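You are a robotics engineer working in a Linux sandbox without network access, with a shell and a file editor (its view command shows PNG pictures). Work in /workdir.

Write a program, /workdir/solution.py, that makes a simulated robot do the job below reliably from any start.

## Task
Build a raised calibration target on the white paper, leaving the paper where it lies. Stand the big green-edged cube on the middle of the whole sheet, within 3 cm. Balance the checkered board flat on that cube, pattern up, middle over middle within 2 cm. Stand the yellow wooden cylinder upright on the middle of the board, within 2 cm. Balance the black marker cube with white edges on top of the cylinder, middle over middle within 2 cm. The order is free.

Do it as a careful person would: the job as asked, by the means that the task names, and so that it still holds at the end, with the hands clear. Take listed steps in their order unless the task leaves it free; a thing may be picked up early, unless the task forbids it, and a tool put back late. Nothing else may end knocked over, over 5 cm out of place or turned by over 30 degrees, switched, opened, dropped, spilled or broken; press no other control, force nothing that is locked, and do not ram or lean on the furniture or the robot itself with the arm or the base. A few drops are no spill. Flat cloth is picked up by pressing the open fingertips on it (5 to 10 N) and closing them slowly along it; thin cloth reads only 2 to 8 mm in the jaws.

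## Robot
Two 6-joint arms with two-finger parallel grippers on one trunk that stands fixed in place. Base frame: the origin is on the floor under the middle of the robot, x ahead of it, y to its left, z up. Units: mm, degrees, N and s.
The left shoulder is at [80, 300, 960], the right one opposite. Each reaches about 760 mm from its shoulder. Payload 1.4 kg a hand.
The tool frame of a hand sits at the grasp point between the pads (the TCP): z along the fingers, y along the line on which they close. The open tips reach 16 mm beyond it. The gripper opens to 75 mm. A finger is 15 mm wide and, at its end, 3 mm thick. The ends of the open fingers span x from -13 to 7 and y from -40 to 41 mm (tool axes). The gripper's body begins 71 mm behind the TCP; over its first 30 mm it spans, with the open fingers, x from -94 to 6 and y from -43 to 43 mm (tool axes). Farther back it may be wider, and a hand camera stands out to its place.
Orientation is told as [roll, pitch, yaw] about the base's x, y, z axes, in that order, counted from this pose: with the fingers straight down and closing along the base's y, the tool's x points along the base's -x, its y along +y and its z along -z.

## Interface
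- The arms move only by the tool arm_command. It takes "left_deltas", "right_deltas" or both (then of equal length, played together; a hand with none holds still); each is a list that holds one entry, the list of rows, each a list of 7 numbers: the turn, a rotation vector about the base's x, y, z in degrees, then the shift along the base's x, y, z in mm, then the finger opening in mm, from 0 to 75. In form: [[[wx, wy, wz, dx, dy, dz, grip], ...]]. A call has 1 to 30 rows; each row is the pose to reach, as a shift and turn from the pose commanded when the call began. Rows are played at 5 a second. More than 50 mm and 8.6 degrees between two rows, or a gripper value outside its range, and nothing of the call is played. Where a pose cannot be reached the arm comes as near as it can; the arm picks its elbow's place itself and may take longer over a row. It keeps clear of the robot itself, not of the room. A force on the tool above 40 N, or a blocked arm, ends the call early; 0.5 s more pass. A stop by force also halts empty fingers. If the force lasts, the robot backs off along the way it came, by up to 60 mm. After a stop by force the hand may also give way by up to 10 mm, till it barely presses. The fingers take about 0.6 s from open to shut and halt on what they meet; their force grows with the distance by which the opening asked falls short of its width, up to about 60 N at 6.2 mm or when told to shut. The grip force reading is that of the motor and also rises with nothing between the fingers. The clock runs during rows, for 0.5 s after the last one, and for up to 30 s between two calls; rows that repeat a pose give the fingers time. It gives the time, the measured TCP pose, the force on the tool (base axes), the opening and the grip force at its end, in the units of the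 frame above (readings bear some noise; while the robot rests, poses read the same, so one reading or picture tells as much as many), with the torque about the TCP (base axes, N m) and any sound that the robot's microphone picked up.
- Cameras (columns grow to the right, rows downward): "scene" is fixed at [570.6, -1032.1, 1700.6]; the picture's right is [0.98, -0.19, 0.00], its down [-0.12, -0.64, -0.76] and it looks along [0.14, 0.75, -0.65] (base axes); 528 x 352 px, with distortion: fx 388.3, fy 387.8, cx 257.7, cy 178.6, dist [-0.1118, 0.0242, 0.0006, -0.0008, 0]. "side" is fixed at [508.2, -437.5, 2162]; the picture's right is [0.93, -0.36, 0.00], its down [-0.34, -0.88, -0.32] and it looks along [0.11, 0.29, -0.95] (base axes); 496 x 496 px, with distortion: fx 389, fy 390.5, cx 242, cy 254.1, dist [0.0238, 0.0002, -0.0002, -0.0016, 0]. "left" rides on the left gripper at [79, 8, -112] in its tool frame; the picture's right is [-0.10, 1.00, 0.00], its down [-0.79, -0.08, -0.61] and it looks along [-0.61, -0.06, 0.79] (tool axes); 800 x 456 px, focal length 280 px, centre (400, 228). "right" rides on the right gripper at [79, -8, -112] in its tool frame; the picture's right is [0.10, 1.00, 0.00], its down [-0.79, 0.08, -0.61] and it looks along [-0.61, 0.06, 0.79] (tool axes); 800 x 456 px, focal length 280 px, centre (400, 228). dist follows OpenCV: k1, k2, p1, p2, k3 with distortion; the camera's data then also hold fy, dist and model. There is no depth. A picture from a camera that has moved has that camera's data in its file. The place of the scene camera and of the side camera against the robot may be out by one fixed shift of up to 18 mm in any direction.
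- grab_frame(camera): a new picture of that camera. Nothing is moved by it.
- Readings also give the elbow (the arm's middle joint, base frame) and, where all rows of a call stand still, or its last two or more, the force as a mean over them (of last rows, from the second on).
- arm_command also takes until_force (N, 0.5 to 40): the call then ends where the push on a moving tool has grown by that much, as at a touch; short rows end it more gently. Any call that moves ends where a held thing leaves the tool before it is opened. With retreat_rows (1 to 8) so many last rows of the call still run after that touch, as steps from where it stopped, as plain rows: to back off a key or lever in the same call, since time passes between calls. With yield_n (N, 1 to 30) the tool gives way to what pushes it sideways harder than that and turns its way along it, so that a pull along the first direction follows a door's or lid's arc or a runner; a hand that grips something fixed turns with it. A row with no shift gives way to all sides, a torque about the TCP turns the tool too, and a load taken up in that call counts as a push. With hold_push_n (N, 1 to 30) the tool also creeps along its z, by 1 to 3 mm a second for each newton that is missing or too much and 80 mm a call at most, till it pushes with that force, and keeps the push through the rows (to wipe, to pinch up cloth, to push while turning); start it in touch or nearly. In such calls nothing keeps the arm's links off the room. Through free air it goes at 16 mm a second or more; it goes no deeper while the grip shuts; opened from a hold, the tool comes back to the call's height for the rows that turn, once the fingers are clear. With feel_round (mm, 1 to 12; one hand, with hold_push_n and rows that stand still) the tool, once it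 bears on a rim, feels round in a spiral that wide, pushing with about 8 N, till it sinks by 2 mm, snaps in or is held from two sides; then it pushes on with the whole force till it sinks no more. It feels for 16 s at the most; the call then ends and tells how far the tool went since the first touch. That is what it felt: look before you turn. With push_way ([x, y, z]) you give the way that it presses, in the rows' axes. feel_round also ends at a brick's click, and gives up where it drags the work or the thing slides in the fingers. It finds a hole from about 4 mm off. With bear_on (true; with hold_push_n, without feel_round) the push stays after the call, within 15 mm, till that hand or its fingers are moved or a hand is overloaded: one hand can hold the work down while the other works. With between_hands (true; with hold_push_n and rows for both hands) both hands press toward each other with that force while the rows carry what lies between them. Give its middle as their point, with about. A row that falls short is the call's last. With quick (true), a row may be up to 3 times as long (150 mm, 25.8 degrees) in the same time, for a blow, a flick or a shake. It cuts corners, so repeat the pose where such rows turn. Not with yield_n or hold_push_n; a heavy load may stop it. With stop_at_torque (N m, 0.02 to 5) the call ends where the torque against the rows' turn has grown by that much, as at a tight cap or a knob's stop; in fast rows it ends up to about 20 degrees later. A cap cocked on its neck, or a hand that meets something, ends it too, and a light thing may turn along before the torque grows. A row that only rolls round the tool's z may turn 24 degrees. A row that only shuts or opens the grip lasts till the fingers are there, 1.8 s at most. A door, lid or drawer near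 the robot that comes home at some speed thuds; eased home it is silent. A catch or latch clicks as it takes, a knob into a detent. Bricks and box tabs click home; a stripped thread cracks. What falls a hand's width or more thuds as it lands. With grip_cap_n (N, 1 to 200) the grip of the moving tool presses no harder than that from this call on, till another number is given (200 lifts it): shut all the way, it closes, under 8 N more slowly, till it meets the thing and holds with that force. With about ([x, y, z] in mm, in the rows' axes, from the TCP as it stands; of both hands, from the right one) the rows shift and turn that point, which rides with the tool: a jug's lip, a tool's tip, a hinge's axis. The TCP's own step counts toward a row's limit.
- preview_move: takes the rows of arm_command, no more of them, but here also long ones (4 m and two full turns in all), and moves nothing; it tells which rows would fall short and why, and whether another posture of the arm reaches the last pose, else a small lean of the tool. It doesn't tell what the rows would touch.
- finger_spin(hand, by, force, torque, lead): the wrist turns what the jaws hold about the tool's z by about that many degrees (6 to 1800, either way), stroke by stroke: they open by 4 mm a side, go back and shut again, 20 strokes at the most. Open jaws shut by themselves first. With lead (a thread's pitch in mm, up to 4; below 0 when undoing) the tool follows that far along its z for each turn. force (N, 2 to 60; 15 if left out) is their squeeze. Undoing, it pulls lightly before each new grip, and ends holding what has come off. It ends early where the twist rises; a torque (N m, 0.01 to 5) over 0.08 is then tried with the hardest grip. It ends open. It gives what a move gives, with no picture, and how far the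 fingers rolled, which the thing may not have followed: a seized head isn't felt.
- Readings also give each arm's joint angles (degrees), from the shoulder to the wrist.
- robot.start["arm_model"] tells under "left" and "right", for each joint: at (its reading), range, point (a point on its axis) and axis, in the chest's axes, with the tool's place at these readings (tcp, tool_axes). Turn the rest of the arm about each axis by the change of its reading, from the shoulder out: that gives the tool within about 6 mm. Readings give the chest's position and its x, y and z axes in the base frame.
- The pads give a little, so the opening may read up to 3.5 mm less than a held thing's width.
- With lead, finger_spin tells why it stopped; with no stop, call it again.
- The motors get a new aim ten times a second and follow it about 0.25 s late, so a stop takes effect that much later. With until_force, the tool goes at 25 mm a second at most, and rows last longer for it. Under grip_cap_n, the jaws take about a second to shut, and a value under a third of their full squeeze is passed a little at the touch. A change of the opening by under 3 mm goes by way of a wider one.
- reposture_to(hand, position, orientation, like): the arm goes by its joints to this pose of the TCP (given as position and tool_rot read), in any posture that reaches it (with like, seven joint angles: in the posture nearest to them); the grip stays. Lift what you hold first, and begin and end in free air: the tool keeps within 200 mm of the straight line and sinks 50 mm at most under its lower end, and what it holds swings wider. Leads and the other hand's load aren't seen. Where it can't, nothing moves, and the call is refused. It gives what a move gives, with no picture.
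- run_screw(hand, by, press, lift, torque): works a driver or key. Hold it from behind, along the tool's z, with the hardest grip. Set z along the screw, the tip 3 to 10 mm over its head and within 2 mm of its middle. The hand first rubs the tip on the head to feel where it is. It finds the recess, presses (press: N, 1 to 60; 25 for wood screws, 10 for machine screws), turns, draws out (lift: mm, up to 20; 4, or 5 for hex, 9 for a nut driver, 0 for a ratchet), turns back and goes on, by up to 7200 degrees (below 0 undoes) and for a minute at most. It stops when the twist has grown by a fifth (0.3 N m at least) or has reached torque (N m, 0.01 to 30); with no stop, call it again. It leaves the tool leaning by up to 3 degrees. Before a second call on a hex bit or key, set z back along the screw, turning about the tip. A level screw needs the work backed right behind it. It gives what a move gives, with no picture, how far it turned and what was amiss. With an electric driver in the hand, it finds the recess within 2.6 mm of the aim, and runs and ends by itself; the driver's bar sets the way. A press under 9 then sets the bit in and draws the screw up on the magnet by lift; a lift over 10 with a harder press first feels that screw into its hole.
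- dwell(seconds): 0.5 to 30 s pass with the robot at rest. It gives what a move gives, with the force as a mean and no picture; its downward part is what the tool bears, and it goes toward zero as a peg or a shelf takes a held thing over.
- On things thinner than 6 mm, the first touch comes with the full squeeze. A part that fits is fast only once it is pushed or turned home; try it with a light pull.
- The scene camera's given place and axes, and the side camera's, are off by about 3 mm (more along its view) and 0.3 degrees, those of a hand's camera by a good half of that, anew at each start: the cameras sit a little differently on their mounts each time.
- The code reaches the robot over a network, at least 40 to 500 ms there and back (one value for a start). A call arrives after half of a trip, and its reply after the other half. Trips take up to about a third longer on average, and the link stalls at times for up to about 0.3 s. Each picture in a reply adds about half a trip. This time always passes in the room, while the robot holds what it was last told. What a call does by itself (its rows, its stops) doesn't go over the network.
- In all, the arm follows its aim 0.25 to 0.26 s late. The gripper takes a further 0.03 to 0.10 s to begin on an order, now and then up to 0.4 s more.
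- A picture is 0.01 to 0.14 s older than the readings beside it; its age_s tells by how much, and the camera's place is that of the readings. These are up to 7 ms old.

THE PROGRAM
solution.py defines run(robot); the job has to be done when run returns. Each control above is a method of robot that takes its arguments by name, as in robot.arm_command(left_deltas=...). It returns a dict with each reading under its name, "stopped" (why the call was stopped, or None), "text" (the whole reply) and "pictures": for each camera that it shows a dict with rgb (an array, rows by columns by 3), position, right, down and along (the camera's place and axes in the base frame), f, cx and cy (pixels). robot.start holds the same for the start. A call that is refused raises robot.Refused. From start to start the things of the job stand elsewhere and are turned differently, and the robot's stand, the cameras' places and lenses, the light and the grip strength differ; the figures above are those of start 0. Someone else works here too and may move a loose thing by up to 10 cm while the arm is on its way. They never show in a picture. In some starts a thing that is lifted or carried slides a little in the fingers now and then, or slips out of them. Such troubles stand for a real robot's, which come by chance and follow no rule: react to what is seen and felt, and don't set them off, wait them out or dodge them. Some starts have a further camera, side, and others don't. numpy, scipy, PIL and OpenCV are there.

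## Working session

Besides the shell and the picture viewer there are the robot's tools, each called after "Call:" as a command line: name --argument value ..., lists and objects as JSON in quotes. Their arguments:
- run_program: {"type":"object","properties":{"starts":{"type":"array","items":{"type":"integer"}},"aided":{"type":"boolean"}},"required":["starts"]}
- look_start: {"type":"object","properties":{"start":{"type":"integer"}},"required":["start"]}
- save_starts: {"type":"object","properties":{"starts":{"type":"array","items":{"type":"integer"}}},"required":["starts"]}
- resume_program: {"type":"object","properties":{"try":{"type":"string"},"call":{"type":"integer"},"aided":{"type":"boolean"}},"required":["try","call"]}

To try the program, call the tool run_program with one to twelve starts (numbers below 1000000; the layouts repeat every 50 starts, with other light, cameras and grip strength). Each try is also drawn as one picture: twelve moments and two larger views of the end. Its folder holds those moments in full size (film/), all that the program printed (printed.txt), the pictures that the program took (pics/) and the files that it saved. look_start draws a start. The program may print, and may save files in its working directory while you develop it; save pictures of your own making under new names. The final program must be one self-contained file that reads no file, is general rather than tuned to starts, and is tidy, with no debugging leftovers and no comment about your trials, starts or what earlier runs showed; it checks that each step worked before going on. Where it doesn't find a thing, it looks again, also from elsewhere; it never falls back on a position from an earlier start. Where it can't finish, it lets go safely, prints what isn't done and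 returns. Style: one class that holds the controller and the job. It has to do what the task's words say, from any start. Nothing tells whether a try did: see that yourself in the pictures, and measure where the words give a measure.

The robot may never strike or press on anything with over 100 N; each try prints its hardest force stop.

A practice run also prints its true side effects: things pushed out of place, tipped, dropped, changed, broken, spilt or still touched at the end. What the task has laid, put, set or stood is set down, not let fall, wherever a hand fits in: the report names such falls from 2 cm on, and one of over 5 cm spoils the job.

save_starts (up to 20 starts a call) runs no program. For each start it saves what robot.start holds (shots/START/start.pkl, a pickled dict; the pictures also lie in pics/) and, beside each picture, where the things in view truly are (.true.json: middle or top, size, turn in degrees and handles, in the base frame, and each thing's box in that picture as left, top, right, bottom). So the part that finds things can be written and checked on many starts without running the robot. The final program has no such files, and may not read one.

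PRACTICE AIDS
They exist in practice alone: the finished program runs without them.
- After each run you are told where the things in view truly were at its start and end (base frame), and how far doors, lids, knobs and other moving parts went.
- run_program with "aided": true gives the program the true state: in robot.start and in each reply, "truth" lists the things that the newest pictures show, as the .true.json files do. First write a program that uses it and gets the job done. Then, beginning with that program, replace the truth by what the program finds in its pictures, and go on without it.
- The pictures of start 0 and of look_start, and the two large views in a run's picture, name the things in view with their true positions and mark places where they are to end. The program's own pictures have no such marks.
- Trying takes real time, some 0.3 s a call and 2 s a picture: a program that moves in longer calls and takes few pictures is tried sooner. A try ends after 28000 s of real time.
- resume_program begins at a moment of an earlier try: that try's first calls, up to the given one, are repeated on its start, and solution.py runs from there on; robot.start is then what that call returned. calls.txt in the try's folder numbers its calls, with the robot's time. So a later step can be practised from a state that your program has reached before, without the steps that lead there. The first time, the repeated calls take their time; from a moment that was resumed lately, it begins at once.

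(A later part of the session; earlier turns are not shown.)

Call:
run_program --starts '[7,19,4,22,5,10,3,8]' --aided true

```text
start 7: the program ran to its end; ended at 411 s after 165 calls; force stops 0; side effects: none; picture: runs/011_start7/film.png
truly, at the start (base frame, mm): test cube middle [558.0, 283.0, 890.0], turned -120.0 degrees; workbench top top [864.0, 70.0, 860.0], turned -90.0 degrees; calibration board middle [583.0, -249.0, 869.0], turned -90.0 degrees; wooden cylinder middle [737.0, -51.0, 895.0], turned -26.0 degrees; marker cube middle [566.0, 170.0, 885.0], turned -40.0 degrees; test cube middle [775.0, -250.0, 880.0], turned -90.0 degrees; paper sheet middle [730.0, 120.0, 860.0], its own corners [[627.0, 263.0, 860.0], [617.0, -16.0, 861.0], [833.0, -23.0, 860.0], [843.0, 256.0, 861.0]], 100% lying open
truly, at the end (base frame, mm): test cube middle [725.0, 122.0, 890.0], turned -130.0 degrees; workbench top top [864.0, 70.0, 860.0], turned -90.0 degrees; calibration board middle [726.0, 123.0, 929.0], turned 17.0 degrees; wooden cylinder middle [724.0, 121.0, 973.0], turned -92.0 degrees; marker cube middle [725.0, 121.0, 1033.0], turned -15.0 degrees
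 0.2 -0.3 -0.2  0.2  0. ] F [-1. -1.  3.] w 49.1 at [559. 184. 898.] el 67
[142 356s]    fingers l 75.0 74.8 0.1
[143 359s]    glide l miss [-0.3  0.2 -5.3 -0.1  0.5  0.2] F [ 0. -0. -2.] w 74.8 at [533. 186. 948.] el 67
[144 359s] look40 l  pap[-10.   -3.6   0.6] boa[-10.3  -4.1   0.4] gre[-9.5 -3.4  0.3] mar[-9.6 -2.8  0. ] blu
[144 359s] PLAN marker direct left ease 1.06 pitch 79 heading 0 offsets [8.8 0.4 1.5 inf] grip [0. 0. 3.]
[145 361s]    fingers l 75.0 74.8 0.1
[146 366s]    travel l miss [ 0.5 -0.3 -1.2 -0.1  0.1 -0.1] F [ 1. -0.  2.] w 74.8 at [500. 183. 898.] el 142
[147 366s] look41 l  mar[-9.8 -2.8 -0. ]
[148 369s]    glide l miss [-1.9  0.1 -2.9  0.   0.3  0.1] F [-3.  0.  2.] w 74.8 at [510. 183. 897.] el 141
[149 372s]    glide l miss [ 1.  -0.   0.1 -0.1  0.   0.2] F [-4.  1.  2.] w 74.8 at [559. 183. 888.] el 129
[150 372s] look42 l 
[151 375s]    fingers l 0 49.4 58.6
[152 378s]    glide l miss [-0.   0.8 -0.7  0.   0.1 -0. ] F [-1. -0. -3.] w 49.4 at [560. 184. 917.] el 128
[154 386s]    travel l miss [ 0.7 -0.6 -0.2  0.3 -0.1  0.1] F [ 9. -2.  0.] w 49.4 at [ 712.  117. 1066.] el 60
[155 386s] look43 l  mar[-9.5 -2.5  1.4]t2/3 cyl[-9.  -3.2  0.5] grip[ 0.4 -0.4  1.1  0.  -3.1 -0.1]
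[156 389s]    glide l miss [ 0.8 -0.8  0.4 -0.2 -0.4  0.2] F [-6.  2. -2.] w 49.4 at [ 711.  118. 1046.] el 60
[157 389s] look44 l  mar[-9.3 -1.8  0.7] cyl[-8.9 -3.1  0.5] grip[-0.  0.  0. -0. -0. -0.]
[158 393s]    glide l miss [ 1.6  0.3  2.3 -0.1 -0.9 -0.2] F [ 2. -1.  2.] w 49.4 at [ 711.  118. 1035.] el 63
[159 395s]    unload l miss [-0.2  0.1 -0.9  0.1  0.3  0.1] F [-2.  0.  2.] w 49.4 at [ 713.  119. 1037.] el 62
[160 398s]    fingers l 75.0 74.4 0.1
[161 401s]    glide l miss [ 0.6  0.1 -0.6  0.1  0.2  0.1] F [ 5. -2.  0.] w 74.4 at [ 656.  135. 1046.] el 84
[162 401s] look45 l  mar[-9.8 -3.1  0.3] cyl[-12.9  -2.7   0.6] blu[-10.4  -4.9  -0.2]
[163 406s]    travel l miss [-1.1  0.6  0.5 -0.1 -0.2 -0.2] F [ 6. -1.  4.] w 74.4 at [ 615.  138. 1106.] el 42
[164 406s] look46 l  boa[-14.3  -4.1   0.5] mar[-10.6  -3.2   0. ] cyl[-12.9  -2.8   0.6] blu
[165 411s]    travel l miss [ 0.6 -0.3  0.1  0.1 -0.3 -0.1] F [3. 1. 3.] w 74.4 at [ 300.  504. 1033.] el 105
Done: the green cube is 9 mm from the middle of the paper.
Done: the checkered board is 1 mm from the middle of the green cube.
Done: the cylinder is 1 mm from the middle of the checkered board.
Done: the marker cube is 3 mm from the middle of the cylinder.
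[165 411s] END offsets [8.7 0.7 0.9 3.3]

start 19: the program ran to its end; ended at 361 s after 158 calls; force stops 0; side effects: none; picture: runs/011_start19/film.png
truly, at the start (base frame, mm): test cube middle [530.0, 237.0, 890.0], turned -105.0 degrees; workbench top top [864.0, -130.0, 860.0], turned -90.0 degrees; calibration board middle [556.0, -188.0, 869.0], turned -90.0 degrees; wooden cylinder middle [751.0, -283.0, 895.0], turned 127.0 degrees; marker cube middle [505.0, 42.0, 885.0], turned 110.0 degrees; paper sheet middle [730.0, -80.0, 860.0], its own corners [[627.0, 63.0, 860.0], [617.0, -216.0, 861.0], [833.0, -223.0, 860.0], [843.0, 56.0, 861.0]], 100% lying open; test cube middle [784.0, -450.0, 880.0], turned -90.0 degrees
truly, at the end (base frame, mm): test cube middle [717.0, -87.0, 890.0], turned 171.0 degrees; workbench top top [864.0, -130.0, 860.0], turned -90.0 degrees; calibration board middle [717.0, -85.0, 929.0], turned -40.0 degrees; wooden cylinder middle [718.0, -87.0, 973.0], turned 127.0 degrees; marker cube middle [720.0, -87.0, 1033.0], turned 105.0 degrees
 gre[-1.3  1.4  0.3] cyl[-1.2  2.6  0.3]
[135 307s] PLAN marker direct right ease 1.07 pitch 88 heading 19 offsets [15.6  1.5  2.   inf] grip [0. 0. 3.]
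[136 313s]    travel l miss [ 1.6  1.1  2.9  0.2 -0.1 -0. ] F [2. 1. 3.] w 75.1 at [ 308.  504. 1030.] el 104
[137 314s]    fingers r 75.0 74.9 0.1
[138 318s]    travel r miss [-0.7 -0.7 -3.5 -0.5  0.4 -0.2] F [-3. -1.  2.] w 74.9 at [446.  23. 890.] el 131
[139 318s] look41 r  mar[-2.2  0.9  0. ]
[140 321s]    glide r miss [ 0.2 -0.7  0.4 -0.3  0.2  0.2] F [-2. -1.  2.] w 74.9 at [456.  26. 890.] el 128
[141 323s]    glide r miss [-0.1 -0.4 -3.7 -0.2  0.1 -0.2] F [-3. -2.  3.] w 74.9 at [503.  43. 888.] el 116
[142 325s]    glide r miss [-0.2 -0.4 -4.8 -0.4  0.6  0.1] F [ 1.  2. -3.] w 74.9 at [503.  43. 888.] el 116
[143 327s]    glide r miss [-1.  -0.2  2.1 -0.1 -0.1  0. ] F [ 2.  3. -2.] w 74.9 at [503.  43. 888.] el 116
[144 327s] look42 r 
[145 330s]    fingers r 0 49.5 50.2
[146 332s]    glide r miss [ 1.2 -1.8 -0.1  0.2 -0.2 -0.1] F [ 0.  1. -3.] w 49.5 at [502.  43. 921.] el 117
[147 338s]    travel r miss [-2.6  0.5 16.9  0.6 -1.4 -0.1] F [3. 2. 0.] w 49.5 at [ 717.  -84. 1068.] el 62
[148 338s] look43 r  mar[-2.   0.9  0.8]t1/1 cyl[-1.3  2.3  0.4] grip[ 1.2 -0.1 -1.   0.1  0.1  0.1]
[149 341s]    glide r miss [ 0.5 -0.4  0.5 -0.2 -0.1 -0.4] F [-0.  0.  0.] w 49.5 at [ 718.  -84. 1049.] el 64
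[150 341s] look44 r  mar[-2.3  0.7  0.7] cyl[-1.5  2.2  0.4] grip[ 0. -0.  0.  0.  0.  0.]
[151 344s]    glide r miss [-0.4 -0.5  1.6  0.1 -0.3  0. ] F [0. 1. 2.] w 49.5 at [ 717.  -84. 1038.] el 67
[152 346s]    unload r miss [ 0.5  0.6 -0.2  0.3 -0.6  0.1] F [1. 0. 3.] w 49.5 at [ 717.  -85. 1039.] el 67
[153 349s]    fingers r 75.0 74.4 0.1
[154 352s]    glide r miss [ 1.1  0.6 -1.1  0.1  0.6  0.2] F [7. 2. 1.] w 74.4 at [ 659. -101. 1033.] el 90
[155 352s] look45 r  mar[-2.7  2.6  0.3] cyl[-1.6  2.3  0.4]
[156 356s]    travel r miss [ 1.5 -0.4 -1.6 -0.2 -0.2  0.3] F [ 2.  1. -2.] w 74.4 at [ 610. -112. 1091.] el 65
[157 356s] look46 r  boa[-1.8  1.8  0.2] mar[-2.6  2.4  0.3] cyl[-1.6  2.3  0.4]
[158 361s]    travel r miss [ 0.4  0.1  0.3  0.  -0.1 -0.1] F [ 3. -1.  2.] w 74.4 at [ 305. -513. 1040.] el 104
Done: the green cube is 16 mm from the middle of the paper.
Done: the checkered board is 2 mm from the middle of the green cube.
Done: the cylinder is 2 mm from the middle of the checkered board.
Done: the marker cube is 1 mm from the middle of the cylinder.
[158 361s] END offsets [15.6  1.5  1.9  1. ]

start 4: the program ran to its end; ended at 295 s after 140 calls; force stops 0; side effects: none; picture: runs/011_start4/film.png
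truly, at the start (base frame, mm): test cube middle [530.0, 264.0, 890.0], turned -136.0 degrees; workbench top top [764.0, -30.0, 860.0], turned -90.0 degrees; calibration board middle [440.0, -312.0, 869.0], turned -90.0 degrees; wooden cylinder middle [629.0, -268.0, 895.0], turned 130.0 degrees; marker cube middle [480.0, -4.0, 885.0], turned 137.0 degrees; test cube middle [661.0, -350.0, 880.0], turned -90.0 degrees; paper sheet middle [630.0, 20.0, 860.0], its own corners [[527.0, 163.0, 860.0], [517.0, -116.0, 861.0], [733.0, -123.0, 860.0], [743.0, 156.0, 861.0]], 100% lying open
truly, at the end (base frame, mm): test cube middle [633.0, 18.0, 890.0], turned -114.0 degrees; workbench top top [764.0, -30.0, 860.0], turned -90.0 degrees; calibration board middle [633.0, 18.0, 929.0], turned -80.0 degrees; wooden cylinder middle [635.0, 18.0, 973.0], turned 99.0 degrees; marker cube middle [635.0, 19.0, 1033.0], turned 122.0 degrees; test cube middle [661.0, -350.0, 880.0], turned -90.0 degrees
 6. 895.] el 69
[117 246s]    unload r miss [-0.2  0.2 -0.2 -0.   0.  -0. ] F [-1. -2.  2.] w 49.6 at [484.   6. 896.] el 69
[118 249s]    fingers r 75.0 74.4 0.1
[119 252s]    glide r miss [-1.8  1.1 -4.3 -0.5  0.6  0.4] F [ 1. -0. -2.] w 74.4 at [452.   6. 947.] el 69
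[120 252s] look35 r  pap[8.2 0.9 0.5] boa[7.4 1.  0.4] gre[8.3 1.7 0.3] mar[8.1 1.3 0. ] blu[10.7 -0.6 -0.2]
[120 252s] PLAN marker direct right ease 1.06 pitch 75 heading 0 offsets [2.4 0.7 4.  inf] grip [0. 0. 3.]
[121 253s]    fingers r 75.0 74.4 0.0
[122 258s]    travel r miss [ 0.6 -0.8  0.2  0.3 -0.   0.2] F [-1.  1.  2.] w 74.4 at [423.   5. 903.] el 126
[123 258s] look36 r  mar[ 8.2  1.2 -0.1]
[124 260s]    glide r miss [-0.2 -1.9 -1.7 -0.1  0.2 -0.2] F [-2. -2.  1.] w 74.4 at [433.   5. 900.] el 125
[125 262s]    glide r miss [ 0.1 -0.7  0.3  0.   0.2 -0.1] F [-2. -3.  3.] w 74.4 at [481.   5. 888.] el 117
[126 262s] look37 r 
[127 265s]    fingers r 0 49.7 57.5
[128 267s]    glide r miss [ 0.3 -0.1 -0.1  0.1 -0.1  0.1] F [ 0. -0. -4.] w 49.7 at [482.   5. 918.] el 116
[129 273s]    travel r miss [-0.3  1.9  0.2  0.  -0.1 -0.3] F [8. 5. 1.] w 49.7 at [ 645.   20. 1066.] el 63
[130 273s] look38 r  mar[8.6 0.6 1. ]t0/1 cyl[9.6 1.5 0.8] grip[ 0.3 -0.6 -0.6  0.  -0.1  0.4]
[131 276s]    glide r miss [ 0.3  0.9  3.2  0.5 -0.4 -0. ] F [ 3.  1. -0.] w 49.7 at [ 645.   20. 1046.] el 68
[132 276s] look39 r  mar[9.7 0.3 1.5] cyl[9.3 1.  0.8] grip[ 0.  -0.  -0.   0.1 -0.   0.2]
[133 279s]    glide r miss [-0.1  0.8  2.8  0.  -0.5  0.1] F [0. 1. 1.] w 49.7 at [ 645.   20. 1035.] el 70
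[134 281s]    unload r miss [ 1.1  0.1 -1.3  0.   0.   0.3] F [-2. -1.  2.] w 49.7 at [ 645.   21. 1037.] el 70
[135 284s]    fingers r 75.0 74.6 0.1
[136 286s]    glide r miss [-0.4  0.7 -4.2 -0.4  0.4 -0.2] F [5. 3. 0.] w 74.6 at [ 597.  -11. 1050.] el 89
[137 286s] look40 r  boa[9.  1.2 0.5] mar[9.7 1.1 0.6] cyl[9.5 1.2 0.9]
[138 290s]    travel r miss [ 1.3  0.9 -3.6 -0.2  0.1  0.1] F [-2. -2. -1.] w 74.6 at [ 552.  -22. 1106.] el 55
[139 290s] look41 r  boa[9.  1.2 0.5] mar[9.5 1.3 0.6] cyl[9.4 1.3 0.9]
[140 295s]    travel r miss [-0.9  1.1  1.3  0.   0.  -0.1] F [ 3. -0.  1.] w 74.6 at [ 318. -510. 1037.] el 104
Done: the green cube is 2 mm from the middle of the paper.
Done: the checkered board is 1 mm from the middle of the green cube.
Done: the cylinder is 2 mm from the middle of the checkered board.
Done: the marker cube is 1 mm from the middle of the cylinder.
[140 295s] END offsets [2.4 0.7 2.4 1. ]

start 22: the program ran to its end; ended at 366 s after 144 calls; force stops 0; side effects: none; picture: runs/011_start22/film.png
truly, at the start (base frame, mm): test cube middle [416.0, 301.0, 890.0], turned 93.0 degrees; workbench top top [764.0, 70.0, 860.0], turned -90.0 degrees; calibration board middle [434.0, -265.0, 869.0], turned -90.0 degrees; wooden cylinder middle [633.0, -149.0, 895.0], turned 125.0 degrees; marker cube middle [419.0, 109.0, 885.0], turned -7.0 degrees; paper sheet middle [630.0, 120.0, 860.0], its own corners [[527.0, 263.0, 860.0], [517.0, -16.0, 861.0], [733.0, -23.0, 860.0], [743.0, 256.0, 861.0]], 100% lying open; test cube middle [646.0, -250.0, 880.0], turned -90.0 degrees
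truly, at the end (base frame, mm): test cube middle [629.0, 119.0, 890.0], turned 91.0 degrees; workbench top top [764.0, 70.0, 860.0], turned -90.0 degrees; calibration board middle [380.0, -250.0, 869.0], turned -91.0 degrees; wooden cylinder middle [633.0, -149.0, 895.0], turned 125.0 degrees; marker cube middle [419.0, 109.0, 885.0], turned -7.0 degrees; test cube middle [646.0, -250.0, 880.0], turned -90.0 degrees
 be set down as it is held.
[125 307s]    travel l miss [ 1.4  0.2  1.   0.3  0.3 -0. ] F [1. 1. 1.] w 74.5 at [ 326.  204. 1076.] el 112
[126 307s] look34 l  pap[-9.3 -4.4  0.7] boa[-11.3  -5.   -0.7]t11/11 gre[-8.8 -3.9  0.2] mar[-9.1 -2.6 -0.2] cyl[-11.2  -4.7   0. ] grip[ 2.6  1.7 -1.8  0.  -0.1 -0. ] edge 368.0
[127 311s]    travel l miss [-1.6 -1.1 -2.2 -0.4  0.8 -0. ] F [-2. -3. -2.] w 74.5 at [ 305.  513. 1040.] el 104
[128 313s]    travel r miss [-2.5  2.1 13.7 -8.3 -8.8 -0.6] F [-9. -5. -2.] w 17.7 at [ 341. -295.  894.] el 141
[129 313s] look35 r  grip[0. 0. 0. 0. 0. 0.]
[130 320s]    travel l miss [-0.2  1.4 -1.2  0.8  0.  -0.1] F [-3.  4. -1.] w 74.5 at [ 349. -154.  998.] el 71
[131 320s] look36 l  boa[-12.3  -2.5   0.8]t10/10 cyl[-11.   -4.7  -0. ] blu[-10.5  -5.8  -0.1] grip[-1.2 -0.8  0.7 -0.5  0.2  0.1]
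Setback: the checkered board cannot be set down as it is held.
[132 326s]    travel l miss [ 0.3 -0.3  0.7  0.   0.4  0.1] F [2. 2. 2.] w 74.5 at [ 304.  513. 1039.] el 104
[133 330s]    travel l miss [-1.6  0.9 -1.6  0.1  0.8 -0.2] F [-4.  3. -0.] w 74.5 at [534.  89. 977.] el 73
[134 330s] look37 l  pap[-9.3 -4.5  0.7] gre[-8.8 -3.9  0.3] cyl[-11.   -4.8  -0. ] grip[0. 0. 0. 0. 0. 0.]
[135 335s]    travel l miss [ 4.4  2.9 -0.   0.1  0.4  0.1] F [3. 1. 2.] w 74.5 at [ 304.  513. 1039.] el 103
Setback: the checkered board cannot be set down as it is held.
Setback: the checkered board cannot be set down as it is held.
[136 338s]    glide r miss [ -5.7   4.   21.2 -15.7 -21.1   0.1] F [-16. -10.   0.] w 17.7 at [ 338. -293.  879.] el 145
[137 341s]    unload r miss [ -9.9   9.   13.2 -10.9 -14.5   0.2] F [-14. -12.  -6.] w 17.7 at [ 333. -289.  901.] el 150
[138 347s]    unload r miss [-10.2   8.1  19.6 -14.4 -18.1   1.3] F [-17. -14.  -6.] w 17.7 at [ 338. -293.  881.] el 145
[139 350s]    fingers r 52.0 52.0 0.5
[140 354s]    glide r miss [ 3.2 -0.3  8.3 -0.9 -0.1 -3.1] F [1. 1. 1.] w 52.1 at [ 297. -338.  908.] el 139
[141 354s] look38 r 
[142 359s]    glide r miss [ 1.1 -3.6 11.2 -1.8 -1.3 -2.2] F [ 1.  0. -2.] w 52.1 at [ 283. -362.  949.] el 137
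[144 366s]    travel r miss [ 1.7 -1.5 12.   3.4  0.9  0.9] F [-1. -1. -2.] w 52.1 at [ 306. -492. 1015.] el 98
Done: the green cube is 1 mm from the middle of the paper.
Not done: the checkered board is not stacked on the green cube.
Not done: the cylinder is not stacked on the checkered board.
Not done: the marker cube is not stacked on the cylinder.
[144 366s] END offsets [0.6 inf inf inf]

start 5: the program ran to its end; ended at 255 s after 124 calls; force stops 0; side effects: none; picture: runs/011_start5/film.png
truly, at the start (base frame, mm): test cube middle [500.0, 190.0, 890.0], turned 19.0 degrees; workbench top top [714.0, -80.0, 860.0], turned -90.0 degrees; calibration board middle [387.0, -173.0, 869.0], turned -90.0 degrees; wooden cylinder middle [757.0, -225.0, 895.0], turned 161.0 degrees; marker cube middle [398.0, 104.0, 885.0], turned 91.0 degrees; test cube middle [664.0, -425.0, 880.0], turned -90.0 degrees; paper sheet middle [580.0, -30.0, 860.0], its own corners [[477.0, 113.0, 860.0], [467.0, -166.0, 861.0], [683.0, -173.0, 860.0], [693.0, 106.0, 861.0]], 100% lying open
truly, at the end (base frame, mm): test cube middle [581.0, -32.0, 890.0], turned 58.0 degrees; workbench top top [714.0, -80.0, 860.0], turned -90.0 degrees; calibration board middle [579.0, -31.0, 929.0], turned 0.0 degrees; wooden cylinder middle [579.0, -31.0, 973.0], turned 146.0 degrees; marker cube middle [581.0, -29.0, 1033.0], turned 115.0 degrees; test cube middle [664.0, -425.0, 880.0], turned -90.0 degrees
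]    glide r miss [0.9 0.4 0.9 0.1 0.2 0.2] F [4. 3. 0.] w 74.9 at [ 516.  -31. 1014.] el 96
[103 216s] look30 r  boa[ 2.8 -0.3  0.4] cyl[ 5.3 -0.   0.6]
[103 216s] PLAN marker direct right ease 1.05 pitch 59 heading 1 offsets [2.  2.1 2.6 inf] grip [0. 0. 3.]
[104 217s]    fingers r 75.0 74.9 0.1
[105 220s]    travel r miss [-1.4  1.1  1.   0.3  0.2  0.3] F [-1. -1.  2.] w 74.9 at [348. 103. 918.] el 93
[106 220s] look31 r  pap[ 2.8 -0.5  0.6] gre[ 2.7 -0.2  0.3] mar[ 2.1 -0.4 -0. ] blu
[107 222s]    glide r miss [-0.8 -0.4 -1.6 -0.3 -0.1  0.2] F [-1. -1.  2.] w 74.9 at [357. 103. 913.] el 93
[108 224s]    glide r miss [-1.3 -3.2 -2.4 -0.8  0.  -0.1] F [-2. -4.  2.] w 74.9 at [400. 104. 888.] el 91
[109 226s]    glide r miss [ 1.6  1.5  0.4  0.6  0.  -0.1] F [-3. -5.  1.] w 74.9 at [400. 104. 888.] el 90
[110 226s] look32 r  gre[ 2.6 -0.3  0.3] mar[ 2.2 -0.4  0. ]
[111 229s]    fingers r 0 49.2 54.8
[112 231s]    glide r miss [ 0.5  0.2 -2.6 -0.   0.1 -0.2] F [ 0. -0. -4.] w 49.2 at [403. 109. 919.] el 86
[113 236s]    travel r miss [ 0.3  0.6 -0.6 -0.1 -0.   0. ] F [8. 3. 2.] w 49.2 at [ 586.  -31. 1067.] el 60
[114 236s] look33 r  mar[ 3.2 -0.7  1.2]t0/1 cyl[4.8 0.2 0.5] grip[ 1.4 -1.5 -0.6  0.2  0.  -0.4]
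[115 238s]    glide r miss [-0.7 -0.3  1.5  0.1 -0.2 -0.1] F [5. 2. 1.] w 49.2 at [ 585.  -29. 1048.] el 66
[116 238s] look34 r  mar[ 3.8 -0.6  1.1] cyl[4.6 0.3 0.5] grip[-0.   0.   0.   0.1  0.  -0.2]
[117 241s]    glide r miss [-0.1  1.1  2.4  0.2 -0.5  0. ] F [6. 3. 2.] w 49.2 at [ 585.  -29. 1036.] el 69
[118 243s]    unload r miss [-0.2 -0.1 -0.6  0.2 -0.1  0.1] F [3. 2. 1.] w 49.2 at [ 585.  -28. 1039.] el 70
[119 245s]    fingers r 75.0 75.0 0.1
[120 247s]    glide r miss [ 1.   0.8  1.1  0.1 -0.3  0.3] F [4. 2. 1.] w 75.0 at [ 536.  -50. 1067.] el 81
[121 247s] look35 r  boa[ 3.2 -1.5  0.4] mar[ 3.  -0.9  0.5] cyl[ 4.3 -0.7  0.6]
[122 250s]    travel r miss [ 1.8 -0.5 -1.9 -0.2 -0.2 -0.2] F [-4. -2. -4.] w 75.0 at [ 500.  -64. 1120.] el 51
[123 250s] look36 r  pap[ 3.  -0.8  0.7] boa[ 3.2 -1.6  0.4] mar[ 3.2 -0.9  0.4] cyl[ 4.1 -0.8  0.5]
[124 255s]    travel r miss [ 0.4 -0.2  1.1 -0.1 -0.2 -0.1] F [ 2. -2.  2.] w 75.0 at [ 306. -516. 1043.] el 104
Done: the green cube is 2 mm from the middle of the paper.
Done: the checkered board is 2 mm from the middle of the green cube.
Done: the cylinder is 1 mm from the middle of the checkered board.
Done: the marker cube is 2 mm from the middle of the cylinder.
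[124 255s] END offsets [2.  1.7 1.2 2.2]

start 10: the program ran to its end; ended at 491 s after 213 calls; force stops 0; side effects: none; picture: runs/011_start10/film.png
truly, at the start (base frame, mm): test cube middle [433.0, 304.0, 890.0], turned 52.0 degrees; workbench top top [714.0, -80.0, 860.0], turned -90.0 degrees; calibration board middle [499.0, -292.0, 869.0], turned -90.0 degrees; wooden cylinder middle [739.0, -200.0, 895.0], turned 17.0 degrees; marker cube middle [405.0, -62.0, 885.0], turned 69.0 degrees; test cube middle [637.0, -400.0, 880.0], turned -90.0 degrees; paper sheet middle [580.0, -30.0, 860.0], its own corners [[477.0, 113.0, 860.0], [467.0, -166.0, 861.0], [683.0, -173.0, 860.0], [693.0, 106.0, 861.0]], 100% lying open
truly, at the end (base frame, mm): test cube middle [577.0, -29.0, 890.0], turned -32.0 degrees; workbench top top [714.0, -80.0, 860.0], turned -90.0 degrees; calibration board middle [342.0, -317.0, 869.0], turned -99.0 degrees; wooden cylinder middle [739.0, -200.0, 895.0], turned 17.0 degrees; marker cube middle [405.0, -62.0, 885.0], turned 69.0 degrees; test cube middle [637.0, -400.0, 880.0], turned -90.0 degrees
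 -285. 1029.] el 102
[191 442s] look51 r  pap[-12.4   5.    0.6] boa[-10.8   3.2   0. ] cyl[-10.1   5.8  -0.3]
[191 442s] PLAN board direct left ease 0.91 pitch 83 heading -90 offsets [2.3 inf inf inf] grip [-39.3 -39.    0. ]
[192 445s]    travel r miss [ 0.4  0.1 -3.7  0.1  0.8  0.3] F [-0.  0.  1.] w 74.9 at [ 303. -504. 1034.] el 105
[193 446s]    fingers l 52.0 51.7 0.1
[194 448s]    travel l miss [ 1.9 -1.7 12.4 -2.4 -1.2 -0.1] F [ 1. -2. -2.] w 51.7 at [ 296. -263.  936.] el 108
[195 448s] look52 l  boa[-10.8   3.4   0.1] edge 318.5
[196 451s]    glide l miss [ 0.4 -1.1 11.4 -1.8 -0.9 -0.2] F [-2.  4.  2.] w 51.7 at [ 296. -273.  875.] el 105
[197 453s]    glide l miss [-0.7 -0.9  5.6 -0.9 -0.4  0.2] F [-0.  1.  2.] w 51.7 at [ 296. -273.  875.] el 105
[198 454s]    glide l miss [ 0.8  0.9 -1.  -0.3 -0.2 -0. ] F [-1.  2.  2.] w 51.7 at [ 296. -273.  875.] el 105
[199 457s]    glide l miss [ 0.9 -0.   7.4 -1.3 -0.8 -0.5] F [-1.  4.  2.] w 51.7 at [ 296. -322.  869.] el 90
[200 458s]    glide l miss [ 1.1 -0.8  3.7 -0.9 -0.2  0.3] F [-1.  5.  2.] w 51.7 at [ 296. -322.  869.] el 90
[201 460s]    glide l miss [ 0.3  0.2  1.7 -0.4 -0.5 -0. ] F [ 1. -2. -2.] w 51.7 at [ 296. -322.  869.] el 90
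[202 460s] look53 l  boa[-11.    3.5   0.2]
[203 463s]    fingers l 0 17.7 45.1
Setback: the left hand stopped in row 11 (left hand): the arm was blocked; the commanded pose is now the measured one.
Setback: the left hand stopped in row 9 (left hand): the arm was blocked; the commanded pose is now the measured one.
Setback: the checkered board cannot be set down as it is held.
[206 473s]    glide l miss [ 0.6 -4.2 16.3 -2.9 -1.7 -0.2] F [-2.  5.  0.] w 17.7 at [ 299. -322.  884.] el 89
[207 475s]    unload l miss [ -1.6   3.4 -17.1   2.1   1.2   0.1] F [ 1. -2. -1.] w 17.7 at [ 299. -326.  900.] el 90
[208 477s]    fingers l 52.0 52.1 0.7
[209 480s]    glide l miss [ 2.6 -1.   2.8 -0.7 -0.8  0. ] F [ 1. -3. -4.] w 52.1 at [ 298. -263.  893.] el 108
[210 480s] look54 l 
[211 483s]    glide l miss [ 1.4 -1.7  8.5 -1.9 -1.   0. ] F [-0.  0. -4.] w 52.1 at [ 300. -264.  956.] el 108
[213 491s]    travel l miss [ 1.8  1.2 18.7  3.   3.  -0.4] F [2. 2. 2.] w 52.2 at [ 300.  498. 1023.] el 99
Done: the green cube is 2 mm from the middle of the paper.
Not done: the checkered board is not stacked on the green cube.
Not done: the cylinder is not stacked on the checkered board.
Not done: the marker cube is not stacked on the cylinder.
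[213 491s] END offsets [2.3 inf inf inf]

start 3: the program ran to its end; ended at 258 s after 123 calls; force stops 0; side effects: none; picture: runs/011_start3/film.png
truly, at the start (base frame, mm): test cube middle [530.0, 232.0, 890.0], turned -151.0 degrees; workbench top top [764.0, -30.0, 860.0], turned -90.0 degrees; calibration board middle [494.0, -307.0, 869.0], turned -90.0 degrees; wooden cylinder middle [593.0, -169.0, 895.0], turned 71.0 degrees; marker cube middle [446.0, -8.0, 885.0], turned -11.0 degrees; test cube middle [658.0, -350.0, 880.0], turned -90.0 degrees; paper sheet middle [630.0, 20.0, 860.0], its own corners [[527.0, 163.0, 860.0], [517.0, -116.0, 861.0], [733.0, -123.0, 860.0], [743.0, 156.0, 861.0]], 100% lying open
truly, at the end (base frame, mm): test cube middle [630.0, 18.0, 890.0], turned 139.0 degrees; workbench top top [764.0, -30.0, 860.0], turned -90.0 degrees; calibration board middle [630.0, 18.0, 929.0], turned -73.0 degrees; wooden cylinder middle [629.0, 18.0, 973.0], turned 31.0 degrees; marker cube middle [631.0, 17.0, 1033.0], turned -32.0 degrees; test cube middle [658.0, -350.0, 880.0], turned -90.0 degrees
 -7. 1021.] el 78
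[102 213s] look28 r  boa[-10.7   2.9   0.4] cyl[-8.5  3.8  0.5]
[102 213s] PLAN marker direct left ease 1.05 pitch 67 heading -10 offsets [1.9 0.6 1.5 inf] grip [0. 0. 3.]
[103 218s]    travel r miss [ 0.9 -0.4  0.2 -0.1 -0.2  0.1] F [ 3. -1.  1.] w 75.2 at [ 303. -499. 1030.] el 105
[104 219s]    fingers l 75.0 75.0 0.0
[105 224s]    travel l miss [-0.7 -0.4  0.5 -0.1  0.3 -0.1] F [-0. -0.  3.] w 75.0 at [380.   4. 910.] el 132
[106 224s] look29 l  gre[-10.3   3.3   0.3] mar[-11.    2.2  -0. ] blu[-7.2  1.4 -0.2]
[107 226s]    glide l miss [ 0.1  0.4 -1.2  0.1  0.1  0.1] F [-2.  3.  1.] w 75.0 at [389.   3. 907.] el 131
[108 229s]    glide l miss [ 0.7 -0.9  1.  -0.3 -0.4 -0.2] F [-3.  2.  1.] w 75.0 at [435.  -6. 888.] el 124
[109 229s] look30 l  mar[-10.9   2.3   0. ]
[110 232s]    fingers l 0 49.6 49.3
[111 234s]    glide l miss [ 0.6  0.4  0.5 -0.   0.  -0.2] F [ 1.  0. -5.] w 49.6 at [436.  -7. 920.] el 122
[112 238s]    travel l miss [ 0.6  1.1  2.2 -0.  -0.1  0.2] F [ 7. -3.  2.] w 49.6 at [ 621.   21. 1068.] el 63
[113 238s] look31 l  mar[-10.3   5.1   1.5]t0/1 cyl[-8.8  3.6  0.5] blu[-6.8  1.4 -0.2] grip[ 0.1  0.7 -0.7 -0.   0.1  0.1]
[114 241s]    glide l miss [ 0.2 -0.5 -0.  -0.   0.1 -0.1] F [ 6. -3. -0.] w 49.6 at [ 621.   20. 1048.] el 68
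[115 241s] look32 l  mar[-10.    4.2   0.6]t0/1 cyl[-8.9  3.4  0.5] blu[-6.8  1.4 -0.2] grip[ 0.   0.  -0.  -0.   0.1  0. ]
[116 244s]    glide l miss [ 0.6  0.3  1.5 -0.4 -0.4  0.2] F [ 6. -1.  0.] w 49.6 at [ 621.   20. 1036.] el 72
[117 246s]    unload l miss [-0.1 -0.1 -0.4 -0.  -0.2  0.1] F [ 1. -0. -1.] w 49.6 at [ 621.   20. 1038.] el 72
[118 248s]    fingers l 75.0 74.8 0.1
[119 250s]    glide l miss [-0.1  0.1 -2.3  0.2  0.5 -0. ] F [ 5. -3.  1.] w 74.8 at [ 574.   50. 1059.] el 87
[120 250s] look33 l  mar[-10.    5.4   0.5] cyl[-8.9  3.3  0.5] blu[-6.9  1.2 -0.2]
[121 253s]    travel l miss [-0.7  0.9  0.5 -0.   0.2  0.1] F [-1.  1. -2.] w 74.8 at [ 527.   60. 1107.] el 68
[122 253s] look34 l  boa[-10.5   3.3   0.4] mar[-10.2   4.5   0.5] cyl[-9.1  3.1  0.5] blu[-6.8  1.5 -0.2]
[123 258s]    travel l miss [ 0.1  1.2  1.4  0.4  0.3 -0.5] F [3. 1. 3.] w 74.8 at [ 297.  504. 1027.] el 104
Done: the green cube is 2 mm from the middle of the paper.
Done: the checkered board is 0 mm from the middle of the green cube.
Done: the cylinder is 0 mm from the middle of the checkered board.
Done: the marker cube is 1 mm from the middle of the cylinder.
[123 258s] END offsets [2.  0.4 0.4 1. ]

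start 8: the program ran to its end; ended at 253 s after 124 calls; force stops 0; side effects: none; picture: runs/011_start8/film.png
truly, at the start (base frame, mm): test cube middle [537.0, 206.0, 890.0], turned 47.0 degrees; workbench top top [764.0, -30.0, 860.0], turned -90.0 degrees; calibration board middle [488.0, -312.0, 869.0], turned -90.0 degrees; wooden cylinder middle [717.0, -167.0, 895.0], turned 101.0 degrees; marker cube middle [447.0, 18.0, 885.0], turned 40.0 degrees; test cube middle [684.0, -350.0, 880.0], turned -90.0 degrees; paper sheet middle [630.0, 20.0, 860.0], its own corners [[527.0, 163.0, 860.0], [517.0, -116.0, 861.0], [733.0, -123.0, 860.0], [743.0, 156.0, 861.0]], 100% lying open
truly, at the end (base frame, mm): test cube middle [632.0, 17.0, 890.0], turned 58.0 degrees; workbench top top [764.0, -30.0, 860.0], turned -90.0 degrees; calibration board middle [633.0, 19.0, 929.0], turned -88.0 degrees; wooden cylinder middle [633.0, 19.0, 973.0], turned 141.0 degrees; marker cube middle [634.0, 21.0, 1033.0], turned 32.0 degrees; test cube middle [684.0, -350.0, 880.0], turned -90.0 degrees
at [632.  27. 995.] el 59
[101 209s]    unload r miss [ 0.3  0.4 -0.1  0.  -0.3 -0.2] F [6. 3. 1.] w 34.4 at [633.  27. 996.] el 59
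[102 212s]    fingers r 75.0 75.2 0.0
[103 214s]    glide r miss [-0.2  0.3 -2.  -0.3  0.3 -0.2] F [5. 3. 0.] w 75.2 at [ 587.   -2. 1021.] el 78
[104 214s] look30 r  boa[-2.1  6.9  0.3] cyl[-0.1  8.1  0.5]
[104 214s] PLAN marker direct right ease 1.06 pitch 71 heading 40 offsets [3.  0.9 2.3 inf] grip [0. 0. 3.]
[105 215s]    fingers r 75.0 75.2 0.0
[106 219s]    travel r miss [-0.8 -0.5 -0.6 -0.1  0.2 -0.2] F [ 1. -0.  2.] w 75.2 at [402. -13. 907.] el 143
[107 219s] look31 r  gre[-1.7  8.2  0.2] mar[-2.1  5.9  0. ]
[108 221s]    glide r miss [-0.9 -0.5 -3.5 -0.5  0.4  0.1] F [-2. -2.  1.] w 75.2 at [409.  -7. 904.] el 141
[109 224s]    glide r miss [-0.6 -0.8 -1.5 -0.   0.2 -0.2] F [-2. -2.  1.] w 75.2 at [445.  24. 888.] el 130
[110 224s] look32 r 
[111 226s]    fingers r 0 49.3 56.8
[112 228s]    glide r miss [ 1.2  0.3  0.6  0.3 -0.3 -0.1] F [-0. -0. -4.] w 49.3 at [444.  23. 917.] el 128
[113 234s]    travel r miss [-0.6  1.9  1.2  0.1 -0.3  0.3] F [7. 5. 1.] w 49.3 at [ 632.   26. 1065.] el 58
[114 234s] look33 r  mar[-2.1  5.6  0.9] cyl[-0.2  7.6  0.5] grip[ 0.3 -0.5 -0.2  0.  -0.1 -0. ]
[115 236s]    glide r miss [ 0.   0.4  0.6  0.2  0.1 -0.2] F [6. 3. 0.] w 49.3 at [ 632.   27. 1045.] el 62
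[116 236s] look34 r  mar[-2.   5.6  0.3] cyl[-0.4  7.3  0.5] grip[-0.1  0.   0.   0.  -0.1  0. ]
[117 239s]    glide r miss [ 0.   0.3  1.4  0.1 -0.3 -0.1] F [7. 4. 1.] w 49.3 at [ 632.   26. 1034.] el 65
[118 241s]    unload r miss [-0.3 -0.4 -0.7  0.1 -0.1  0.1] F [ 0.  2. -1.] w 49.3 at [ 632.   26. 1035.] el 66
[119 243s]    fingers r 75.0 75.1 0.0
[120 245s]    glide r miss [ 0.5  0.1 -1.4 -0.2  0.2 -0.2] F [7. 3. 0.] w 75.1 at [ 582.   -5. 1050.] el 84
[121 245s] look35 r  boa[-1.8  6.7  0.4] mar[-1.6  6.1  0.4] cyl[-0.6  7.3  0.5]
[122 248s]    travel r miss [ 0.4 -0.3 -1.9 -0.   0.1  0. ] F [-3. -3. -1.] w 75.1 at [ 541.  -16. 1107.] el 55
[123 248s] look36 r  boa[-1.8  6.7  0.4] mar[-1.7  6.3  0.4] cyl[-0.7  7.4  0.6]
[124 253s]    travel r miss [ 0.7  0.6 -0.6 -0.2 -0.1 -0.2] F [3. 0. 1.] w 75.1 at [ 312. -507. 1036.] el 105
Done: the green cube is 3 mm from the middle of the paper.
Done: the checkered board is 1 mm from the middle of the green cube.
Done: the cylinder is 1 mm from the middle of the checkered board.
Done: the marker cube is 1 mm from the middle of the cylinder.
[124 253s] END offsets [3.  1.  1.3 0.9]
```

```bash
cd /workdir/runs; grep -n "PLAN\|Setback" 011_start22/printed.txt | cut -c1-170 | head -24; echo; awk '/PLAN board/{c++} c>=2' 011_start22/printed.txt | head -34 | cut -c1-190
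```

```text
23:[24 47s] PLAN green direct left ease 1.06 pitch 44 heading 2 offsets [inf inf inf inf] grip [0. 0. 3.]
44:[44 83s] PLAN board pull right ease 1.04 pitch 9 heading 0 offsets [1.4 inf inf inf] grip 
57:[56 108s] PLAN board direct right ease 0.97 pitch 83 heading 60 offsets [ 1. inf inf inf] grip [ 59. -39.   0.]
69:Setback: the right hand stopped in row 28 (right hand): the arm was blocked; the commanded pose is now the measured one.
70:Setback: the right hand stopped in row 9 (right hand): the arm was blocked; the commanded pose is now the measured one.
78:Setback: the right hand stopped in row 7 (right hand): the arm was blocked; the commanded pose is now the measured one.
79:Setback: the right hand stopped in row 9 (right hand): the arm was blocked; the commanded pose is now the measured one.
83:Setback: the right hand stopped in row 6 (right hand): the arm was blocked; the commanded pose is now the measured one.
84:Setback: the right hand stopped in row 9 (right hand): the arm was blocked; the commanded pose is now the measured one.
89:Setback: the right hand fell short.
97:Setback: the checkered board cannot be set down as it is held.
102:Setback: the checkered board cannot be set down as it is held.
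106:Setback: the checkered board cannot be set down as it is held.
110:Setback: the checkered board cannot be set down as it is held.
114:Setback: the checkered board cannot be set down as it is held.
118:Setback: the checkered board cannot be set down as it is held.
122:Setback: the checkered board cannot be set down as it is held.
126:Setback: the checkered board cannot be set down as it is held.
130:Setback: the checkered board cannot be set down as it is held.
138:Setback: the checkered board cannot be set down as it is held.
143:Setback: the checkered board cannot be set down as it is held.
144:Setback: the checkered board cannot be set down as it is held.

[56 108s] PLAN board direct right ease 0.97 pitch 83 heading 60 offsets [ 1. inf inf inf] grip [ 59. -39.   0.]
[57 109s]    fingers r 52.0 52.0 0.1
[59 118s]    travel r miss [ 0.5 -1.7 -3.9 -1.9 -0.9  0.2] F [0. 1. 1.] w 52.0 at [ 315. -382.  928.] el 126
[60 118s] look16 r  pap boa[-14.2  -3.9   0.3] gre[-8.7 -3.7  0.4]
[61 122s]    glide r miss [ 0.5 -0.6  2.2 -0.   0.  -0.5] F [-2.  0.  2.] w 52.0 at [ 317. -372.  875.] el 127
[62 124s]    glide r miss [-1.6  1.5  3.5 -1.1 -1.7  0.4] F [-2. -0.  0.] w 52.0 at [ 342. -329.  869.] el 133
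[63 126s]    glide r miss [ 1.2  0.2  1.2 -1.8 -2.9  0.2] F [-3. -3. -0.] w 52.0 at [ 342. -329.  869.] el 133
[64 127s]    glide r miss [ 1.  -1.3  1.  -1.2 -1.9  0.1] F [-2. -1. -1.] w 52.0 at [ 342. -329.  869.] el 133
[65 129s]    glide r miss [-1.5  2.7  1.7 -0.6 -1.3  0.4] F [-3. -5. -2.] w 52.0 at [ 342. -329.  869.] el 133
[66 129s] look17 r  gre[-8.6 -3.7  0.4]
[67 132s]    fingers r 0 18.1 48.4
[68 134s]    glide r miss [ 0.6  0.8 -1.3  0.3  0.   0.1] F [-2. -2. -4.] w 17.7 at [ 340. -325.  917.] el 134
Setback: the right hand stopped in row 28 (right hand): the arm was blocked; the commanded pose is now the measured one.
Setback: the right hand stopped in row 9 (right hand): the arm was blocked; the commanded pose is now the measured one.
[73 160s]    travel l miss [-1.7  1.3 -4.9  0.2  0.4 -0. ] F [-5.  2. -3.] w 74.5 at [ 516.  142. 1037.] el 52
[74 160s] look18 l  pap[-9.3 -4.1  0.6] boa[-9.  -4.7 -0.3]t5/5 gre[-8.6 -3.7  0.3] grip[ 0.3  2.3  0.7 -0.4 -0.   1. ]
[75 165s]    travel l miss [ 0.4  1.5 -1.4 -0.2  0.1  0.6] F [2. 1. 2.] w 74.5 at [ 305.  512. 1040.] el 104
[76 167s]    travel r miss [ 1.3  2.1 16.3  1.4 -3.1  0.1] F [-4. -2.  0.] w 17.7 at [580.  58. 961.] el 104
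[77 167s] look19 r  pap[-9.4 -4.2  0.6] gre[-8.8 -3.8  0.4] grip[0. 0. 0. 0. 0. 0.]
[78 171s]    travel l miss [-1.2  0.4 -3.3  0.2  0.6 -0.1] F [-5.  4. -4.] w 74.5 at [ 495.  116. 1105.] el 41
[79 171s] look20 l  pap[-9.3 -4.3  0.6] boa[-8.8 -4.6 -1.2]t3/4 gre[-8.8 -3.8  0.4] blu[-10.9  -5.3  -0.2] grip[ 0.7 -4.8 -0.9  0.5 -0.2 -0.3]
Setback: the right hand stopped in row 7 (right hand): the arm was blocked; the commanded pose is now the measured one.
Setback: the right hand stopped in row 9 (right hand): the arm was blocked; the commanded pose is now the measured one.
[82 179s]    travel l miss [-3.2  3.2 -1.8  0.1  0.2 -0.3] F [ 0. -1.  2.] w 74.5 at [ 515.  142. 1037.] el 52
[83 179s] look21 l  pap[-9.3 -4.3  0.6] boa[-9.5 -3.4 -0.1]t1/1 gre[-8.7 -3.7  0.3] grip[-1.3 -0.9  0.3 -0.1 -0.  -0.1]
[84 184s]    travel l miss [ 0.   1.   0.7 -0.1 -0.1  0.3] F [3. 2. 2.] w 74.5 at [ 305.  511. 1040.] el 104
Setback: the right hand stopped in row 6 (right hand): the arm was blocked; the commanded pose is now the measured one.
Setback: the right hand stopped in row 9 (right hand): the arm was blocked; the commanded pose is now the measured one.
[87 192s]    travel l miss [ 2.4  0.7 -3.2  0.5  0.3 -0.3] F [-4.  3. -1.] w 74.5 at [ 497.  148. 1021.] el 79
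[88 192s] look22 l  pap[-9.3 -4.3  0.6] boa[-9.7 -4.9 -0.4]t1/1 gre[-8.7 -3.8  0.3] grip[ 0.3  0.3 -1.4  0.1  0.3 -0.1]
[89 196s]    travel l miss [ 0.6  2.6 -0.1 -0.1  0.4  0.4] F [1. 2. 2.] w 74.5 at [ 305.  512. 1040.] el 104
[92 211s] SHORT ['right hand out of reach, approached as far as the arm can: row 8 (row 8: joint 4 at its end (1 is at the shoulder); short by 5.0 mm and 3.0 degrees)']
Setback: the right hand fell short.
[93 215s]    travel l miss [ 1.7  3.3 -0.8  0.7  0.2 -0.2] F [ 3. -1.  1.] w 74.5 at [ 395.  182. 1003.] el 129
```

```bash
cd /workdir/runs; grep -n "PLAN\|Setback" 011_start10/printed.txt | cut -c1-150 | head -16; echo; awk '/PLAN board/{c++} c>=1' 011_start10/printed.txt | head -44 | cut -c1-170
```

```text
23:[24 48s] PLAN green direct left ease 1.06 pitch 44 heading 52 offsets [inf inf inf inf] grip [0. 0. 3.]
43:[43 85s] PLAN board pull right ease 1.04 pitch 21 heading 0 offsets [2.8 inf inf inf] grip 
57:[56 114s] PLAN board direct left ease 0.88 pitch 68 heading -89 offsets [2.5 inf inf inf] grip [-39.3 -39.    0. ]
66:Setback: the left hand stopped in row 13 (left hand): the arm was blocked; the commanded pose is now the measured one.
67:Setback: the left hand stopped in row 9 (left hand): the arm was blocked; the commanded pose is now the measured one.
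79:Setback: the left hand is held up.
91:Setback: the left hand is held up.
100:Setback: the left hand stopped in row 7 (left hand): the arm was blocked; the commanded pose is now the measured one.
106:Setback: the left hand stopped in row 5 (left hand): the arm was blocked; the commanded pose is now the measured one.
107:Setback: the left hand stopped in row 9 (left hand): the arm was blocked; the commanded pose is now the measured one.
115:Setback: the left hand stopped in row 8 (left hand): the arm was blocked; the commanded pose is now the measured one.
121:Setback: the left hand stopped in row 5 (left hand): the arm was blocked; the commanded pose is now the measured one.
122:Setback: the left hand stopped in row 9 (left hand): the arm was blocked; the commanded pose is now the measured one.
132:Setback: the left hand stopped in row 6 (left hand): the arm was blocked; the commanded pose is now the measured one.
138:Setback: the left hand stopped in row 5 (left hand): the arm was blocked; the commanded pose is now the measured one.
139:Setback: the left hand stopped in row 9 (left hand): the arm was blocked; the commanded pose is now the measured one.

[43 85s] PLAN board pull right ease 1.04 pitch 21 heading 0 offsets [2.8 inf inf inf] grip 
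[44 90s]    travel l miss [-0.1 -0.5  0.5 -0.2  0.2 -0.6] F [4. 2. 2.] w 74.9 at [ 301.  499. 1023.] el 104
[45 94s]    travel r miss [-1.6 -1.9 -0.3 -0.   0.2 -0. ] F [-4. -1. -1.] w 74.9 at [ 561. -288.  933.] el 53
[46 94s] look14 r  pap[-11.2   4.6   0.5] boa[-10.1   3.8   0.1] gre[-10.7   4.2   0.5] blu[-8.   3.6 -0. ]
[47 96s]    glide r miss [ 0.4  0.4  0.7 -0.3  0.   0.1] F [ 2. -1.  2.] w 74.9 at [ 562. -288.  901.] el 60
[48 99s]    glide r miss [-2.1 -1.2 -3.3  0.1  0.5 -0.3] F [1. 0. 1.] w 74.9 at [ 562. -288.  883.] el 64
[49 101s]    glide r miss [-0.4  0.7  1.3 -0.1  0.2  0.1] F [-6. -0. -1.] w 74.9 at [ 562. -288.  883.] el 63
[50 105s]    glide r miss [ 5.6 -0.3  1.7 -0.  -1.1  0.1] F [ 5. -1.  1.] w 74.9 at [ 389. -288.  882.] el 119
[51 107s]    glide r miss [ 2.9  0.3  2.4  0.1 -1.3  0.1] F [ 4. -1.  0.] w 74.9 at [ 389. -288.  882.] el 119
[52 108s]    glide r miss [ 2.3 -0.3  2.  -0.2 -0.5 -0.3] F [-2. -1.  1.] w 74.9 at [ 389. -288.  882.] el 119
[53 110s]    glide r miss [-2.6 -0.6 -1.5 -0.2  0.6 -0.2] F [-3. -1. -0.] w 74.9 at [ 395. -288.  884.] el 117
[54 112s]    glide r miss [-4.3 -0.  -1.3  0.1  0.9  0.1] F [ 0.  0. -2.] w 74.9 at [ 395. -288.  932.] el 110
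[55 114s]    travel r miss [-1.1  0.3 -0.2  0.2  0.2  0.2] F [-1. -2. -2.] w 74.9 at [ 319. -281.  984.] el 101
[56 114s] look15 r  pap[-11.6   4.5   0.5] boa[-10.2   3.1   0. ] mar[-11.4   3.5   0.1] edge 317.8
[56 114s] PLAN board direct left ease 0.88 pitch 68 heading -89 offsets [2.5 inf inf inf] grip [-39.3 -39.    0. ]
[57 118s]    travel r miss [ 0.4 -0.3 -0.2  0.1  0.3  0.2] F [ 2. -1.  2.] w 74.9 at [ 302. -503. 1034.] el 104
[58 119s]    fingers l 52.0 51.8 0.0
[60 127s]    travel l miss [ 2.6  0.2 -0.1  0.2  0.1  0.5] F [-0. -0.  2.] w 51.8 at [ 293. -194.  951.] el 120
[61 127s] look16 l  boa[-9.9  2.9  0. ] edge 319.5
[62 130s]    glide l miss [-0.3  0.7 -2.3  0.2  0.4  0.1] F [-1.  3.  2.] w 51.8 at [ 293. -203.  887.] el 121
[63 132s]    glide l miss [ 0.8  1.2  0.7 -0.1 -0.1 -0.1] F [-1.  5.  1.] w 51.8 at [ 293. -250.  869.] el 109
[64 132s] look17 l  boa[-10.   3.   0.]
[65 135s]    fingers l 0 18.1 46.0
Setback: the left hand stopped in row 13 (left hand): the arm was blocked; the commanded pose is now the measured one.
Setback: the left hand stopped in row 9 (left hand): the arm was blocked; the commanded pose is now the measured one.
[68 146s]    travel r miss [-1.9  0.4 -4.1 -0.8  0.6  0.4] F [-5. -4. -4.] w 74.9 at [ 467.  -69. 1037.] el 59
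[69 146s] look18 r  pap[-11.8   4.7   0.5] gre[-11.2   4.2   0.5] cyl[-10.    5.5  -0.1] grip[0. 0. 0. 0. 0. 0.]
[70 150s]    travel r miss [-0.7  0.8  0.3  0.1  1.   0.5] F [ 2. -1.  2.] w 74.9 at [ 302. -503. 1034.] el 104
[71 156s]    travel l miss [ 5.9 -4.6 19.1 -2.7 -2.   0.6] F [ 0. -2.  1.] w 17.8 at [526.  13. 960.] el 111
[72 156s] look19 l  pap[-11.9   5.    0.5] gre[-11.1   4.6   0.4] grip[0. 0. 0. 0. 0. 0.]
[73 162s]    travel r miss [ 2.2 -0.4 -1.1 -0.8  0.3  0.5] F [ 2. -0.  2.] w 74.9 at [ 496.  -60. 1082.] el 45
[74 162s] look20 r  pap[-11.9   5.    0.5] boa[-12.3   5.3  -0.1]t3/3 gre[-11.1   4.6   0.4] cyl[-9.8  6.  -0.2] grip[-0.5  0.1  4.1 -0.4 -0.1 -0.3]
[75 165s]    glide l miss [-1.4 -1.6  6.2 -1.8 -1.2 -0.2] F [-1.  0. -0.] w 17.8 at [526.  17. 939.] el 113
[76 167s]    glide l miss [-1.  -0.6  8.6 -2.1 -1.2 -0.1] F [ 2. -0. -4.] w 17.8 at [526.  17. 939.] el 113
[77 169s]    glide l miss [-0.5  0.1 14.7 -2.4 -1.9 -0.2] F [ 1. -0. -5.] w 17.8 at [526.  17. 939.] el 113
[78 171s]    glide l miss [ 0.  -1.5 16.4 -2.2 -2.1 -0.1] F [ 0. -0. -5.] w 17.8 at [526.  17. 939.] el 113
Setback: the left hand is held up.
[79 175s]    travel r miss [ 0.  -1.8 -2.7 -0.1  0.8  0.4] F [ 0.  1. -1.] w 74.9 at [ 303. -503. 1034.] el 104
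[80 179s]    travel r miss [-0.1 -1.8 -4.6 -0.8  0.3  0.2] F [-4. -2. -4.] w 74.9 at [ 438. -135. 1089.] el 59
[81 179s] look21 r  pap[-11.9   5.1   0.5] boa[-11.2   5.6  -0.2]t2/3 gre[-11.1   4.6   0.4] mar[-11.6   3.7   0.1] cyl[-9.9  6.  -0.2] grip[ 1.  -1.7 -1.5  0.1  0.1 -0.1
[82 184s]    travel r miss [ 1.   1.9 -2.5  0.1  0.9  0.5] F [ 3. -1.  2.] w 74.9 at [ 303. -504. 1034.] el 104
[83 186s]    travel l miss [ 2.6  0.1 16.6 -2.1 -2.5  0.3] F [ 3. -1. -5.] w 17.8 at [525.  15. 961.] el 113
[84 186s] look22 l  pap[-12.    5.1   0.5] gre[-11.1   4.6   0.4] grip[0. 0. 0. 0. 0. 0.]
[85 192s]    travel r miss [ 2.8  0.3 -1.9 -1.1  0.3  0.2] F [-5. -3. -3.] w 74.9 at [ 507.  -70. 1076.] el 40
```

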